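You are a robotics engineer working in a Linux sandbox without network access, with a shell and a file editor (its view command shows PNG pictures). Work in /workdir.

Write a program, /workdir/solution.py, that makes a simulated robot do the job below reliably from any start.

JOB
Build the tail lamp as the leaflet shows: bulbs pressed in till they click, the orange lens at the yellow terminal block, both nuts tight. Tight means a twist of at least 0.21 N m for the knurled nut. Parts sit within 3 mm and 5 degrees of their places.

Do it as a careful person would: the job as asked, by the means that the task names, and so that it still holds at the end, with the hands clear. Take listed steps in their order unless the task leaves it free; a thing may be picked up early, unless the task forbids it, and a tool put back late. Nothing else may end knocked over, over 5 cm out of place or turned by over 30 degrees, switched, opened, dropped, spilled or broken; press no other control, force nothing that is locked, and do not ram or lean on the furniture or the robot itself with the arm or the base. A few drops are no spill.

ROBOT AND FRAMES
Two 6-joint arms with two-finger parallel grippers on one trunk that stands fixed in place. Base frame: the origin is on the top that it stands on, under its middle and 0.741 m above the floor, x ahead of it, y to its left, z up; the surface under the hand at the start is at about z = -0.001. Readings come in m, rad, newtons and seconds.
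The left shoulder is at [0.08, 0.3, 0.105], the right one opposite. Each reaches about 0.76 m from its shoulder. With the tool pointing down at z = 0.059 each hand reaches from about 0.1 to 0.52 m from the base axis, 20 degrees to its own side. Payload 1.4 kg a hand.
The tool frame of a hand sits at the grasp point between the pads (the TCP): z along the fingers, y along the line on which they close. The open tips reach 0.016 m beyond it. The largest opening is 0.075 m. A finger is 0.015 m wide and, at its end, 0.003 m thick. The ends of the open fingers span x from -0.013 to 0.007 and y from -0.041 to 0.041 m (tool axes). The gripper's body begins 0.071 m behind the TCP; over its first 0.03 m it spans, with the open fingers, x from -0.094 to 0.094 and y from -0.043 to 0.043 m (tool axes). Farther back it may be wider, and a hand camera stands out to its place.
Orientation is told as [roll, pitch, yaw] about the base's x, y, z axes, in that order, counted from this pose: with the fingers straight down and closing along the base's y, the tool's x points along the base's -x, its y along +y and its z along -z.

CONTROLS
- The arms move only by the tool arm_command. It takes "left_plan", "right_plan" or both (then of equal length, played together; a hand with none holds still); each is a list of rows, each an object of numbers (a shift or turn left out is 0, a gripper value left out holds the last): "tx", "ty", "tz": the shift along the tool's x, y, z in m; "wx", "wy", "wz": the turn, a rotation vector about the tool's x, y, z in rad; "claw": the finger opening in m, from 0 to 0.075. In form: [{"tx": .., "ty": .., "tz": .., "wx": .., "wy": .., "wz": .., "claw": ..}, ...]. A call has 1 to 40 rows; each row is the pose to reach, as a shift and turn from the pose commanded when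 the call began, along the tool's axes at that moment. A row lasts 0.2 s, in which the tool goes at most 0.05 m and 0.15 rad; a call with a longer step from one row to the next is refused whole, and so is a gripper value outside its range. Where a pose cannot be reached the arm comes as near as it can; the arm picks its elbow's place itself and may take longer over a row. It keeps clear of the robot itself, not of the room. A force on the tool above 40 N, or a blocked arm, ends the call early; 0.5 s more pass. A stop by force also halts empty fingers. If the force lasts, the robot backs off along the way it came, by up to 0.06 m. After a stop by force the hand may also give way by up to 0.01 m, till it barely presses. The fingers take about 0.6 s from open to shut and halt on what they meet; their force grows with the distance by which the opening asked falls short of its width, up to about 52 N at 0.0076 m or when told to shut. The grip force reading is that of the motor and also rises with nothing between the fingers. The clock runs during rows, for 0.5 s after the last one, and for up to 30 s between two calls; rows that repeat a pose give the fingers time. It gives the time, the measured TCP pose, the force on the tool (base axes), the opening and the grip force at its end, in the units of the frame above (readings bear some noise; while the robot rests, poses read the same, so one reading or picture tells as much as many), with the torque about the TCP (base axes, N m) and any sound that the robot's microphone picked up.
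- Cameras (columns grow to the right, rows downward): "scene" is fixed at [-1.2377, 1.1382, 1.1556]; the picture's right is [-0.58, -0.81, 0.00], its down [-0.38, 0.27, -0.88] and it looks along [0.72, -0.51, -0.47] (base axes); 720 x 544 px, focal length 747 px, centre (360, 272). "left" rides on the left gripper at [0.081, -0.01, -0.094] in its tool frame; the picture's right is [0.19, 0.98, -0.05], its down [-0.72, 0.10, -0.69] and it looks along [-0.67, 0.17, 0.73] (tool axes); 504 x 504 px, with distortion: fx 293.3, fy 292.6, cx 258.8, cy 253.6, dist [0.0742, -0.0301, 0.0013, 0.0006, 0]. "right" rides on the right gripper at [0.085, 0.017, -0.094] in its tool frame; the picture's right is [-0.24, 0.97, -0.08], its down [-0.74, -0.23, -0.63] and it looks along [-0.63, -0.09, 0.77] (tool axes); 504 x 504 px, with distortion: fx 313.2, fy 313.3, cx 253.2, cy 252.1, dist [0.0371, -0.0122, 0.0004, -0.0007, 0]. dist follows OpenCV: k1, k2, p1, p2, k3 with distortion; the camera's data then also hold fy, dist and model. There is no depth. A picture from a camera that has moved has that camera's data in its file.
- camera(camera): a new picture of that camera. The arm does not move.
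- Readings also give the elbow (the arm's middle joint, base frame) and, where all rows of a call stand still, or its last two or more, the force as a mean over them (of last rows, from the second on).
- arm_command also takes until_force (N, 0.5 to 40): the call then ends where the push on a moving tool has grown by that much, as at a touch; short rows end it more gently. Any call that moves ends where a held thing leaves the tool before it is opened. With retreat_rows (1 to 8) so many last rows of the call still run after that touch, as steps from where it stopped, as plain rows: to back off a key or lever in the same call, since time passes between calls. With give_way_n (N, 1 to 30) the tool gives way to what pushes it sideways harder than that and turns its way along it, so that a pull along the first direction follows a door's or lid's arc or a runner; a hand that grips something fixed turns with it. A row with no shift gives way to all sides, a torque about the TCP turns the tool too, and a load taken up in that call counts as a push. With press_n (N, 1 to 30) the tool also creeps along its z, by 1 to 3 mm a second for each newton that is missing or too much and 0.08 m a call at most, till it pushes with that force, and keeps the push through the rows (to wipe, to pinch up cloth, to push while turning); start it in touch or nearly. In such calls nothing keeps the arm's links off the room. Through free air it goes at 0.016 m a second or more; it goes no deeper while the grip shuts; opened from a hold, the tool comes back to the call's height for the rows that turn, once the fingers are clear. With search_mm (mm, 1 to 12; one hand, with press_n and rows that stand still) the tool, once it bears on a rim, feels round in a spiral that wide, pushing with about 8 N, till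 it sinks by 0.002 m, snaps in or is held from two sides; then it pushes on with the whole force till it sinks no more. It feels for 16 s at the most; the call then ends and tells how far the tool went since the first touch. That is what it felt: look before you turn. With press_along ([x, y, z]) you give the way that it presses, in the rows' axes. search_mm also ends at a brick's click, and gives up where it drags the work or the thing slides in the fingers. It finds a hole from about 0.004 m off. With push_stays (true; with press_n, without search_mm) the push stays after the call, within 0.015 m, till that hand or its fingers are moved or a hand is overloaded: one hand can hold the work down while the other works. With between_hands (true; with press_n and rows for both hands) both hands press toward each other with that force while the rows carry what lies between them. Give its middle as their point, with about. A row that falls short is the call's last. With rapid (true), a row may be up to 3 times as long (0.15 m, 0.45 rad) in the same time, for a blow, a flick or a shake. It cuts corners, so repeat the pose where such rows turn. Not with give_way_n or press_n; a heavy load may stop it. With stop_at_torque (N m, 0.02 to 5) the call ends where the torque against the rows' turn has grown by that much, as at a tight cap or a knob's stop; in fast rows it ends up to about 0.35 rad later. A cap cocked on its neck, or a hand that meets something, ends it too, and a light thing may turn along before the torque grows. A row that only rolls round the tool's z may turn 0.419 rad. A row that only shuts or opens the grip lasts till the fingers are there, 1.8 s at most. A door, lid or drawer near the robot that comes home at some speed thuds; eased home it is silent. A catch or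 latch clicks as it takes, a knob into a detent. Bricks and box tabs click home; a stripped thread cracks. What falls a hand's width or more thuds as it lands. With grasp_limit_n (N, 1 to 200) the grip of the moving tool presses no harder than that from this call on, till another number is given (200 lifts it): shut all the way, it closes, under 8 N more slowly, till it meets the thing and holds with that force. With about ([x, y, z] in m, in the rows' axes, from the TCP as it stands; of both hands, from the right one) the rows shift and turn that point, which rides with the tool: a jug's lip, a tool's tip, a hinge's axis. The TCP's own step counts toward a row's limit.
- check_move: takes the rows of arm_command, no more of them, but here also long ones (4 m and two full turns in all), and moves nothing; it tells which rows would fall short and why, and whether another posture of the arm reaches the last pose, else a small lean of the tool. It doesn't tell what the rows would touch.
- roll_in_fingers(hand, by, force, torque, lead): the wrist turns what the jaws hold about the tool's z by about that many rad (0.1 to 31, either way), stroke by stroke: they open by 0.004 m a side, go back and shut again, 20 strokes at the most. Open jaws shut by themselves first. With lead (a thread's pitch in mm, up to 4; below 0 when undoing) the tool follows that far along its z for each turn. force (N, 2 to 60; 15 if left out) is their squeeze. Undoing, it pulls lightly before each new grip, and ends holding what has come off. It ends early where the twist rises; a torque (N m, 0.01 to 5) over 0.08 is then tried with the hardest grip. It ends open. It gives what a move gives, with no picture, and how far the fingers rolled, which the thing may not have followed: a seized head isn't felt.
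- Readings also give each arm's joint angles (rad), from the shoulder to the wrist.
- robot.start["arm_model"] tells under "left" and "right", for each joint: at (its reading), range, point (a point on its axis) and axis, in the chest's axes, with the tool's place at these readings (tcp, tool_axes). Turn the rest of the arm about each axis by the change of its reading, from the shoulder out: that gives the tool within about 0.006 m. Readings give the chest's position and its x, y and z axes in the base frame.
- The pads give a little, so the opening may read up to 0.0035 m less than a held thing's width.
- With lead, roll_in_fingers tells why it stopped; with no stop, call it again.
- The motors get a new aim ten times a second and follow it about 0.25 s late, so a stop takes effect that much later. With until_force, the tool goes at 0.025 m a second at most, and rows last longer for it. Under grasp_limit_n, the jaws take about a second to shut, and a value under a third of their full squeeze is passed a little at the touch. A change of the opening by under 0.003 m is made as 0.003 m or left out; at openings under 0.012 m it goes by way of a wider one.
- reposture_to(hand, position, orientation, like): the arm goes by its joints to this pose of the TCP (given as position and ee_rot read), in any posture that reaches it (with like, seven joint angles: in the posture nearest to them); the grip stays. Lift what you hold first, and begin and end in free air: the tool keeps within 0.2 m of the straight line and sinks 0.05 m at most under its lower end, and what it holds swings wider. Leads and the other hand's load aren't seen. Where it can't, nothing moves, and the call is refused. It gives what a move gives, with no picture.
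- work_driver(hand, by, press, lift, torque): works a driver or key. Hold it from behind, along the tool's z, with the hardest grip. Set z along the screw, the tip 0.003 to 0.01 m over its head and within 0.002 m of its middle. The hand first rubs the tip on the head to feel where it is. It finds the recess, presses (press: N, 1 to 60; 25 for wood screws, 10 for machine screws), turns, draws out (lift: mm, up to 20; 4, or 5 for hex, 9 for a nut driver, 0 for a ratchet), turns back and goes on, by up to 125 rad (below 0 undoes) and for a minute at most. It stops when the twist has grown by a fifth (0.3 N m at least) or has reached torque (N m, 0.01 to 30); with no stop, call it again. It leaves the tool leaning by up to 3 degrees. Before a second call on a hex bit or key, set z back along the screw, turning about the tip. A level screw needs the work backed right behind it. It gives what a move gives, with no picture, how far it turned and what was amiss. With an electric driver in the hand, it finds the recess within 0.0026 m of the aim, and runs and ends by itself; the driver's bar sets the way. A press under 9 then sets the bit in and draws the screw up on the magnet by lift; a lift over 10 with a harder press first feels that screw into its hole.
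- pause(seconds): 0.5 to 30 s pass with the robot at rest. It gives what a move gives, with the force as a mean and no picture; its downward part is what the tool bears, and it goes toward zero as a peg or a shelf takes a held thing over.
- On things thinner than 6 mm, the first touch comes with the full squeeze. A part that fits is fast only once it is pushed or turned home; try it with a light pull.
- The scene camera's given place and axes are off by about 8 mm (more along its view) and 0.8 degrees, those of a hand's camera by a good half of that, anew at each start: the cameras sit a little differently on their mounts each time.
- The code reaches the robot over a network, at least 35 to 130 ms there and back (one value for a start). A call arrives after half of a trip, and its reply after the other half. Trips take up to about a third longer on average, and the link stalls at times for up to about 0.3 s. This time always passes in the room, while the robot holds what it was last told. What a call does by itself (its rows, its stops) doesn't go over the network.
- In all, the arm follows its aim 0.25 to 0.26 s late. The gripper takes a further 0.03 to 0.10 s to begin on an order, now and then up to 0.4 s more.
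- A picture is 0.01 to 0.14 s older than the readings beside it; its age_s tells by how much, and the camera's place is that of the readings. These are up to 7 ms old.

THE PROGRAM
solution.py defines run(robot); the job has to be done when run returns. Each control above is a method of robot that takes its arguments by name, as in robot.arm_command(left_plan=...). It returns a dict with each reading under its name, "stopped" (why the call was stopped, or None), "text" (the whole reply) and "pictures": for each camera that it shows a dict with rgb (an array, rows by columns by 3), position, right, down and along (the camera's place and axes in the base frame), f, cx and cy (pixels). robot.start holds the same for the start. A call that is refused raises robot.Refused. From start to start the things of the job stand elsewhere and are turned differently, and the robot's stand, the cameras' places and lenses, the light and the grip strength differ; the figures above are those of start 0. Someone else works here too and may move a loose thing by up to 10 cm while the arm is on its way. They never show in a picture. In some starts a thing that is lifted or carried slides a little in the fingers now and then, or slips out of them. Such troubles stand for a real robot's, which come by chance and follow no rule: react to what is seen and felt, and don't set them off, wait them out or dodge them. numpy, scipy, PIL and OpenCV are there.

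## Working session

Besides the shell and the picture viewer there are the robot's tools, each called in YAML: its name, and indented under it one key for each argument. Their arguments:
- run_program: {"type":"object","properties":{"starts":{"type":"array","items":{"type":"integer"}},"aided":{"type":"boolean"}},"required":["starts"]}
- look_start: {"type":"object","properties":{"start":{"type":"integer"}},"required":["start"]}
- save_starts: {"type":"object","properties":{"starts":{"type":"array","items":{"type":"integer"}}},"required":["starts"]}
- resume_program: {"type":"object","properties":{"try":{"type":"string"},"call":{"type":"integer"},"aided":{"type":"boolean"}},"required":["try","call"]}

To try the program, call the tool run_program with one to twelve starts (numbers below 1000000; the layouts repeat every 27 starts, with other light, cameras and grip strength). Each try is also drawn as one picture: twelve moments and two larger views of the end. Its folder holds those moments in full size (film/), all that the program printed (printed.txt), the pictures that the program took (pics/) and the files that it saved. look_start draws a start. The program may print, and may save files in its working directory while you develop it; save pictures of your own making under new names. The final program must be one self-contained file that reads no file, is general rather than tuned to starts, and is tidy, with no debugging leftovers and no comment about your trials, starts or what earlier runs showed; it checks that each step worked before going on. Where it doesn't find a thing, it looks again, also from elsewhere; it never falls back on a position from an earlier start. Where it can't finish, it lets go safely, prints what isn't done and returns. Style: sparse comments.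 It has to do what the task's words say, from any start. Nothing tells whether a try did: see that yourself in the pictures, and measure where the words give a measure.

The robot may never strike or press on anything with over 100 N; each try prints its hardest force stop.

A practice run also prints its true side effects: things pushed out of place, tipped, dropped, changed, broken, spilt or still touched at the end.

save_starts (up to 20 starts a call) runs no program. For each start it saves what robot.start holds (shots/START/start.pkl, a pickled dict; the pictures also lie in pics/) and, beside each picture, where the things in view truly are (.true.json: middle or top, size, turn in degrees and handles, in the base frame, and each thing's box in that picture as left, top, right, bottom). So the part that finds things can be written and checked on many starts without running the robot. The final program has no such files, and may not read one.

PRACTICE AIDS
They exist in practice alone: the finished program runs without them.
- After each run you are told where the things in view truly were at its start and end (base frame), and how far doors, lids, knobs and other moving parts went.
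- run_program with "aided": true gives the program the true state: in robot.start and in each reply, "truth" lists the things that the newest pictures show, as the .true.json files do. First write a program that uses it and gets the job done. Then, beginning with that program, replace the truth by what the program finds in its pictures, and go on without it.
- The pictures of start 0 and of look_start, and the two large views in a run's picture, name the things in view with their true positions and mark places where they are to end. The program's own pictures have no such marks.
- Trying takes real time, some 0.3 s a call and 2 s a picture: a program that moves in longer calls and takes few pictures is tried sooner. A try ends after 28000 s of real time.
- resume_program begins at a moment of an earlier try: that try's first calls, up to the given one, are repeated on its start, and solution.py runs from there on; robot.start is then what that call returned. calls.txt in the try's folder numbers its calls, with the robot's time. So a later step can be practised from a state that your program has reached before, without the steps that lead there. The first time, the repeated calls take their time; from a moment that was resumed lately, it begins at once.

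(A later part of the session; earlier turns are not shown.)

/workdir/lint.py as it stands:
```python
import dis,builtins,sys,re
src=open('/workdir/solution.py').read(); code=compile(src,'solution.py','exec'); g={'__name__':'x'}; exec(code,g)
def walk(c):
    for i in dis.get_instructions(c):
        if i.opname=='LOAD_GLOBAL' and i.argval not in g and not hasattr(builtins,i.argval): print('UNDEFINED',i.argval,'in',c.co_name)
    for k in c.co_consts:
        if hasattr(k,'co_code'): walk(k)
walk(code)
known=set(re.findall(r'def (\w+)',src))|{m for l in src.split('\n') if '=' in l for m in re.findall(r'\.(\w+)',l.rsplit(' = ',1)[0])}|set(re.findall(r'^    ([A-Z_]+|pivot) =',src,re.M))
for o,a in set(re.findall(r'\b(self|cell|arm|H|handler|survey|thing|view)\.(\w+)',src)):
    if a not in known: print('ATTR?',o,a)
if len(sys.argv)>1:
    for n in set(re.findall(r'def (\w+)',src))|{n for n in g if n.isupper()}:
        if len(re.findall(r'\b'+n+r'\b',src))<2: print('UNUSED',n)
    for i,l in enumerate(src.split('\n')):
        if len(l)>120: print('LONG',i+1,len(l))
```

View /workdir/v/a.jpg

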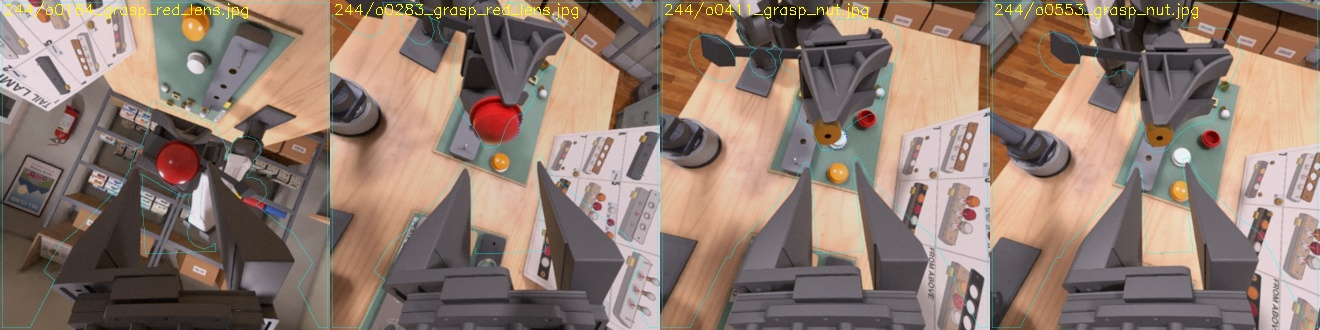

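```bash
cd /workdir; cat build.sh; wc src/*
```

```text
#!/bin/bash
cd /workdir; cat src/[a-h]_*.py > solution.py
for f in "$@"; do cat dev/$f.py >> solution.py; done
python3 lint.py
   110    411   2923 src/a_geom.py
   267   1713  11781 src/b_shapes.py
   285   1679  14052 src/c_arm.py
   338   2102  16332 src/d_vision.py
   397   2329  20601 src/e_cell.py
   217   1482  12032 src/f_survey.py
   263   1735  14102 src/g_hands.py
   331   1744  15767 src/h_job.py
  2208  13195 107590 total
```

```bash
cd /workdir; cat src/g_hands.py
```

```text
# ---------------------------------------------------------------- handling the parts

HOVER = 0.04
ROUGH = (1.2 * MM, 1.2 * MM, 0.04)
WIDTH = {'lens': 41, 'bulb': 22, 'nut': 26, **dict.fromkeys(PLATES, 56)}
SQUEEZE = {'lens': 25, 'bulb': 35, 'nut': 30, **dict.fromkeys(PLATES, 35)}
FINGERTIPS_AT = {'lens': 13, 'nut': 6, **dict.fromkeys(PLATES, -3.5)}
WAIST = {'lens': (7.7, 49), 'nut': (7.5, 26), 'bulb': (GLASS, 22)}  # height and width; a fallen part is held there
SLANT = {'lens': 35, 'nut': 22}  # degrees from which a part that is let go settles upright


def width(thing):
    return (WAIST[thing.kind][1] if thing.fallen else WIDTH[thing.kind]) * thing.k


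def feet(kind):
    return np.outer(STUDS, X) if kind in PLATES else ring(WIDTH[kind] / 2.5, 0, 4)


def grips(thing, lean):
    """The ways to hold a part leaning by up to so many degrees, as its poses in the tool's frame, and their costs."""
    kind, k = thing.kind, thing.k
    tilt, offset, short = grid(np.radians(np.arange(-lean, lean + 1, 5)),
                               (0, 20, 40, 55, 70, 85) if kind in PLATES else (0,),
                               (0, 2.5) if kind == 'bulb' and lean > 90 else (0,)).T
    overhang = (TIP - PAD[2]) * np.cos(tilt) + np.maximum(0.007 * np.sin(tilt), -0.004 * np.sin(tilt))
    height = WAIST[kind][0] * k if kind == 'bulb' or thing.fallen else FINGERTIPS_AT[kind] * k + overhang
    held_at = np.outer(offset * k, -X) + np.outer(height, Z)
    ways = pose(PAD + np.outer(short * MM, Z), about(Y, tilt) @ FINGERS_DOWN) @ pose(-held_at)
    return ways, (tilt / (0.5 if lean < 40 else 1.5)) ** 2 + (offset / 60) ** 2 + short


def footings(thing, ways, tilt):
    """For each way to hold the part: the ground under it, in the tool's frame, if it is put down at that tilt."""
    return ways @ inv(thing.tipped(np.copysign(tilt, -ways[:, 0, 2]))) if tilt else ways


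def way_off(arm, thing):
    return thing.axis if thing is arm.other.held else Z


class Hands:
    def __init__(self, cell):
        self.cell = cell

    def postures(self, arm, thing, T, ways, lift=HOVER):
        """For each way to hold a part that is at T: the cost of its best turn about its own axis, that pose,
        and the room beside the fingers."""
        cell, gap, flat = self.cell, width(thing) + 0.006, thing.kind in PLATES
        if not flat:
            T = pose(T[:3, 3], swing(Z, T[:3, 2]) @ about(Z, np.arctan2(T[1, 2], T[0, 2])))
        poses = T @ pose(R=about(Z, np.arange(0, 6.28, np.pi if flat else np.pi / 12)))
        tools = shifted(poses @ inv(ways)[:, None], 0.006 * flat * Z).reshape(-1, 4, 4)
        q, above = arm.joints_for(tools), arm.joints_for(shifted(tools, lift * Z))
        leeway = np.minimum(arm.leeway(q), arm.leeway(above))
        clear, room = np.where(leeway > 0.04, 1.0, 0), np.zeros(len(q))
        for posture in (q, above):
            ok = clear > 0
            clear[ok] = np.clip(cell.clearance(arm, posture[ok], gap, [thing], cell.table, False), 0, clear[ok])
        beneath = cell.stack if cell.housing.local(T[:3, 3])[2] > 10 else []
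        room[ok] = cell.clearance(arm, q[ok], gap, [thing, cell.board, *beneath], -1, False)
        cost = (4 * np.exp(-room / 0.004) + 4 * np.exp(-clear / 0.003) + 4 * np.exp(-leeway / 0.15) + 0.1 * q[:, 5] ** 2
                + (between(tools[:, :3, 2], -Z) / 0.5) ** 2 + (tools[:, 2, 1] / 0.2) ** 2)
        cost[clear == 0] = np.inf
        for failed in cell.failed_grips:
            cost += 6 * np.exp(-norm(twist_of(tools @ inv(failed), failed[:3, 3]) / np.repeat([0.03, 0.4], 3), axis=1))
        cost, room = cost.reshape(len(ways), -1), room.reshape(len(ways), -1)
        best = cost.argmin(1)
        return cost.min(1), poses[best], room[np.arange(len(ways)), best]

    def plan(self, arm, thing, T, lean, goals=(), tilt=0, lift=HOVER):
        """The best grip on a part at T that also serves at a goal: cost, the part's pose, the grip, the opening."""
        ways, awkward = grips(thing, lean)
        cost, poses, room = self.postures(arm, thing, T, ways)
        ok = np.isfinite(cost)
        if len(goals) and ok.any():
            there = footings(thing, ways[ok], tilt)
            cost[ok] += np.min([self.postures(arm, thing, goal, there, lift)[0] for goal in goals], 0)
        best = (cost + awkward).argmin()
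        gap = width(thing) + np.clip(room[best] + 0.003, 0.005, 0.016)
        return cost[best] + awkward[best], poses[best], ways[best], min(gap, 0.075)

    def approach(self, arm, thing, grip, gap):
        """Takes the open hand over the part, finds it afresh, and returns the hand's pose for the grip."""
        cell = self.cell
        cell.travel(arm, arm.joints_for(shifted(thing.T @ inv(grip), HOVER * way_off(arm, thing))), gap)
        doubt = spread(0.0025, 0.003 if thing.kind in PLATES else 0.001, 0.02, 0.03)
        share = track(thing, [cell.photo(arm)], cell.things, doubt, draws=400, count=1)
        tool = thing.T @ inv(grip)
        if share < 0.47:
            cell.failed_grips.append(tool)
            raise Lost(thing, 'is no longer where it was seen')
        return tool

    def grasp(self, arm, thing, plan):
        cell, flat = self.cell, thing.kind in PLATES
        _, thing.T, grip, gap = plan
        tool, up = self.approach(arm, thing, grip, gap), way_off(arm, thing)
        arm.glide(shifted(tool, 0.02 * up))
        arm.settle(shifted(tool, 0.02 * up), [PAD], (1.5 * MM, 4 * MM, 0.05), 4)
        arm.glide(shifted(tool, 0.001 * up), 0.03)
        arm.settle(tool, [PAD], ROUGH, 5)
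        reached = arm.error(tool, [PAD], (0.0045, 0.0035 + 0.003 * flat, 0.1)) < 1
        if reached:
            arm.fingers(0, SQUEEZE[thing.kind])
        if not reached or abs(arm.gap + 0.001 - width(thing)) > 0.004:
            cell.failed_grips.append(tool)
            raise Lost(thing, 'was missed by the fingers' if reached else 'could not be reached as it lies')
        arm.held, arm.grip, arm.clicked = thing, inv(arm.tool) @ thing.T, False
        arm.grip[1, 3] -= put(arm.grip @ inv(grip), PAD)[1]
        arm.bias = arm.bias + arm.burden(arm.q)

    def lift(self, arm):
        start, thing = arm.tool, arm.held
        arm.rise(HOVER / 2, 0.03, free=False)
        if arm.tool[2, 3] < start[2, 3] + 0.013 and abs(arm.force[2]) > 4:
            arm.glide(start, 0.02, free=False)
            self.release(arm)
            if thing.kind in PLATES and self.cell.housing.distance(thing.pivot) > 0.1:
                self.prise(arm, thing)
            raise Lost(thing, 'was stuck where it lay')
        arm.rise(start[2, 3] + HOVER - arm.tool[2, 3])
        if not self.holds(arm):
            raise Setback(f'the {thing.name} has slipped')

    def prise(self, arm, plate):
        """Frees a plate that is jammed on its rack: grips its end and rocks on the fingertips, like a claw hammer."""
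        gap = WIDTH[plate.kind] * plate.k + 0.012
        ways = pose([-0.003, 0, 0.0045], about(Y, np.radians(range(-15, 36, 10))) @ FINGERS_DOWN)
        ways = ways @ pose(np.array([-106, 0, -2.5]) * plate.k)
        ends = plate.T @ pose(R=about(Z, [0, np.pi]))
        plate.T = max(ends, key=lambda T: arm.leeway(arm.joints_for(T @ inv(ways))).min())
        for _ in range(3):
            tool = self.approach(arm, plate, ways[0], gap)
            arm.glide(shifted(tool, 0.02 * Z))
            arm.glide(shifted(tool, -0.005 * Z), 0.02, free=False)
            arm.fingers(0)
            for tool in plate.T @ inv(ways):
                arm.trace(arm.joints_for(shifted(tool, -0.014 * Z))[None], free=False)
            self.let_go(arm, gap)

    def drag(self, arm, plate, by):
        """Pulls a plate along the board with the shut fingertips in its middle hole."""
        cell, peg = self.cell, Thing('nut', pose(plate.pivot), plate.k)
        cost, T, grip, _ = self.plan(arm, peg, shifted(peg.T, 0.01 * Z), 20)
        if np.isfinite(cost):
            tool = shifted(T @ inv(grip), plate.pivot - put(T @ inv(grip), TIP * Z))
            cell.park(arm.other)
            cell.travel(arm, arm.joints_for(shifted(tool, HOVER * Z)), 0.003)
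            arm.glide(shifted(tool, 0.012 * Z))
            depth = min(0.013, plate.pivot[2] - cell.board.T[2, 3] + 0.003)
            for shift in (0 * by, by):
                arm.glide(shifted(tool, shift - depth * Z), 0.02, free=False)
            arm.rise(HOVER)

    def holds(self, arm):
        return arm.held is not None and arm.gap > WIDTH[arm.held.kind] * arm.held.k - 0.008

    def hold_doubt(self, arm):
        lean = 0.06 if arm.held.kind == 'bulb' else 0.02
        A = np.kron(np.eye(2), arm.tool[:3, :3])
        A[:3, 3:] = np.cross(arm.tool[:3, :3].T, arm.held.pivot - put(arm.tool, PAD)).T
        return A @ np.diag([0.0012, 0.0004, 0.0012, lean, 0.06, lean]) ** 2 @ A.T

    def check_hold(self, arm, view):
        """Finds how the part sits in the hand from the hand's own picture."""
        thing, scene, tool = arm.held, self.cell.things, view.T @ inv(arm.mount)
        start = shifted(thing.T, -put(inv(tool), thing.pivot)[1] * tool[:3, 1])
        for widen, enough in ((1, 0.55), (9, 0.55), (1, 0.4)) if self.holds(arm) else ():
            thing.T = start
            if track(thing, [view], scene, widen * self.hold_doubt(arm), draws=200 * widen, count=2) > enough:
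                arm.grip = inv(tool) @ thing.T
                return
        raise Setback(f'the {thing.name} has slipped')

    def observe(self, arm):
        """Finds the lamp, the hand and what it holds from both cameras."""
        cell, thing = self.cell, arm.held
        views = [cell.photo(arm), cell.photo(arm.other)]
        self.check_hold(arm, views[0])
        thing.ride(views[0])
        cell.anchor(views)
        if thing.kind == 'bulb':
            axes = unit(np.vstack([ring(0.2 * i, 1, 6 * i) for i in (1, 2, 3)])) @ thing.T[:3, :3].T
            starts = [thing.T] + orient_bulb(thing, axes, views, cell.things)
            best_fit(thing, starts, views, cell.things, 2 * self.hold_doubt(arm))
        cell.anchor(views, {thing: self.hold_doubt(arm)})
        thing.ride(None)
        arm.grip = inv(arm.tool) @ thing.T
        return views

    def let_go(self, arm, gap):
        arm.bias, arm.held = arm.bias - arm.burden(arm.q), None
        arm.relax()
        arm.fingers(gap)
        arm.rise(0.03)

    def release(self, arm):
        self.let_go(arm, max(arm.gap, WIDTH[arm.held.kind] * arm.held.k) + 0.01)

    def hand_over(self, giver):
        """Holds an overturned part out sideways, and takes it by its top with the other hand."""
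        cell, thing, taker, n = self.cell, giver.held, giver.other, 10000
        self.check_hold(giver, cell.photo(giver))
        turns = about(Z, RNG.uniform(0, 2 * np.pi, n)) @ about(Y, RNG.uniform(1, 1.6, n))
        poses = pose(RNG.uniform([0.22, -0.1, 0.2], [0.4, 0.1, 0.3], (n, 3)), turns)
        grip = grips(Thing(thing.kind, np.eye(4), thing.k), 15)[0][-1]
        across = pose(R=about(Z, RNG.choice([-np.pi / 2, np.pi / 2], n)))
        tools = {giver: poses @ across @ inv(giver.grip), taker: poses @ inv(grip)}
        ease = np.min([arm.leeway(arm.joints_for(tools[arm] @ pose(-by * Z))) for arm in tools for by in (0, HOVER)], 0)
        best = np.argsort(-ease)[:60]
        offers = giver.joints_for(tools[giver][best])
        clear = cell.clearance(giver, offers, giver.gap) > 0.02
        chosen = best[clear][cell.travel(giver, offers[clear])]
        self.grasp(taker, thing, (0, thing.T, grip @ across[chosen], width(thing) + 0.018))
        giver.held = None
        giver.fingers(giver.gap + 0.012)
        giver.glide(giver.tool @ pose(-HOVER * Z), 0.03)
        cell.park(giver)

    def resting_places(self, arm, thing):
        """Poses in which the part could be set down upright."""
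        cell = self.cell
        if thing.kind in PLATES:
            return [cell.racks[thing.kind]]
        spots = cell.board.at(grid(np.arange(-180, 181, 20), np.arange(-100, 101, 20), (0,)))
        room = np.min([t.distance(spots + 0.01 * Z) for t in cell.things if t not in (thing, cell.board)], 0)
        handy = np.minimum(room, 0.06) - 0.15 * np.abs(norm(spots - arm.base, axis=1) - 0.3)
        return [pose(spots[i]) for i in peaks(spots, handy, 0.06, 7) if room[i] > thing.reach]

    def lying_places(self, arm, thing, places):
        """Poses in which the part could be laid on its side, and what it would cost to stand it up from there."""
        sides = pose(R=about(Z, np.radians(range(0, 360, 45)))) @ thing.tipped(RESTS[thing.kind][0])
        return [(T, 0, min(self.plan(arm, thing, T, 75, places, SLANT.get(thing.kind, 0))[0], 50))
                for place in places[:4] for T in place @ sides]

    def ways_down(self, arm, places):
        options = []
        for T, tilt, onward in places:
            way = footings(arm.held, arm.grip[None], tilt)
            cost, poses, _ = self.postures(arm, arm.held, shifted(T, 0.002 * Z), way)
            if np.isfinite(cost[0]):
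                options.append((-cost[0] - onward, shifted(poses[0] @ inv(way[0]), -0.002 * Z)))
        return best_of(options, 6)

    def set_down(self, arm):
        """Stands the part up or, if it is held too far askew for that, lays it down as it will rest."""
        cell, thing = self.cell, arm.held
        places = self.resting_places(arm, thing)
        tilts = (0, SLANT[thing.kind], 180) if thing.kind in SLANT else (0,)
        tools = self.ways_down(arm, [(T, tilt, tilt / 10) for T in places for tilt in tilts])
        if not tools and thing.kind in RESTS:
            tools = self.ways_down(arm, self.lying_places(arm, thing, places))
        while tools:
            tool = tools.pop(cell.travel(arm, arm.joints_for(shifted(np.array(tools), HOVER * Z))))
            arm.glide(shifted(tool, 0.012 * Z))
            arm.glide(shifted(tool, -0.003 * Z), 0.02, free=False)
            if arm.tool[2, 3] < tool[2, 3] + 0.008 or not tools:
                return self.release(arm)
            arm.rise(HOVER)
        raise Setback(f'there is no place to lay the {thing.name} down')
```

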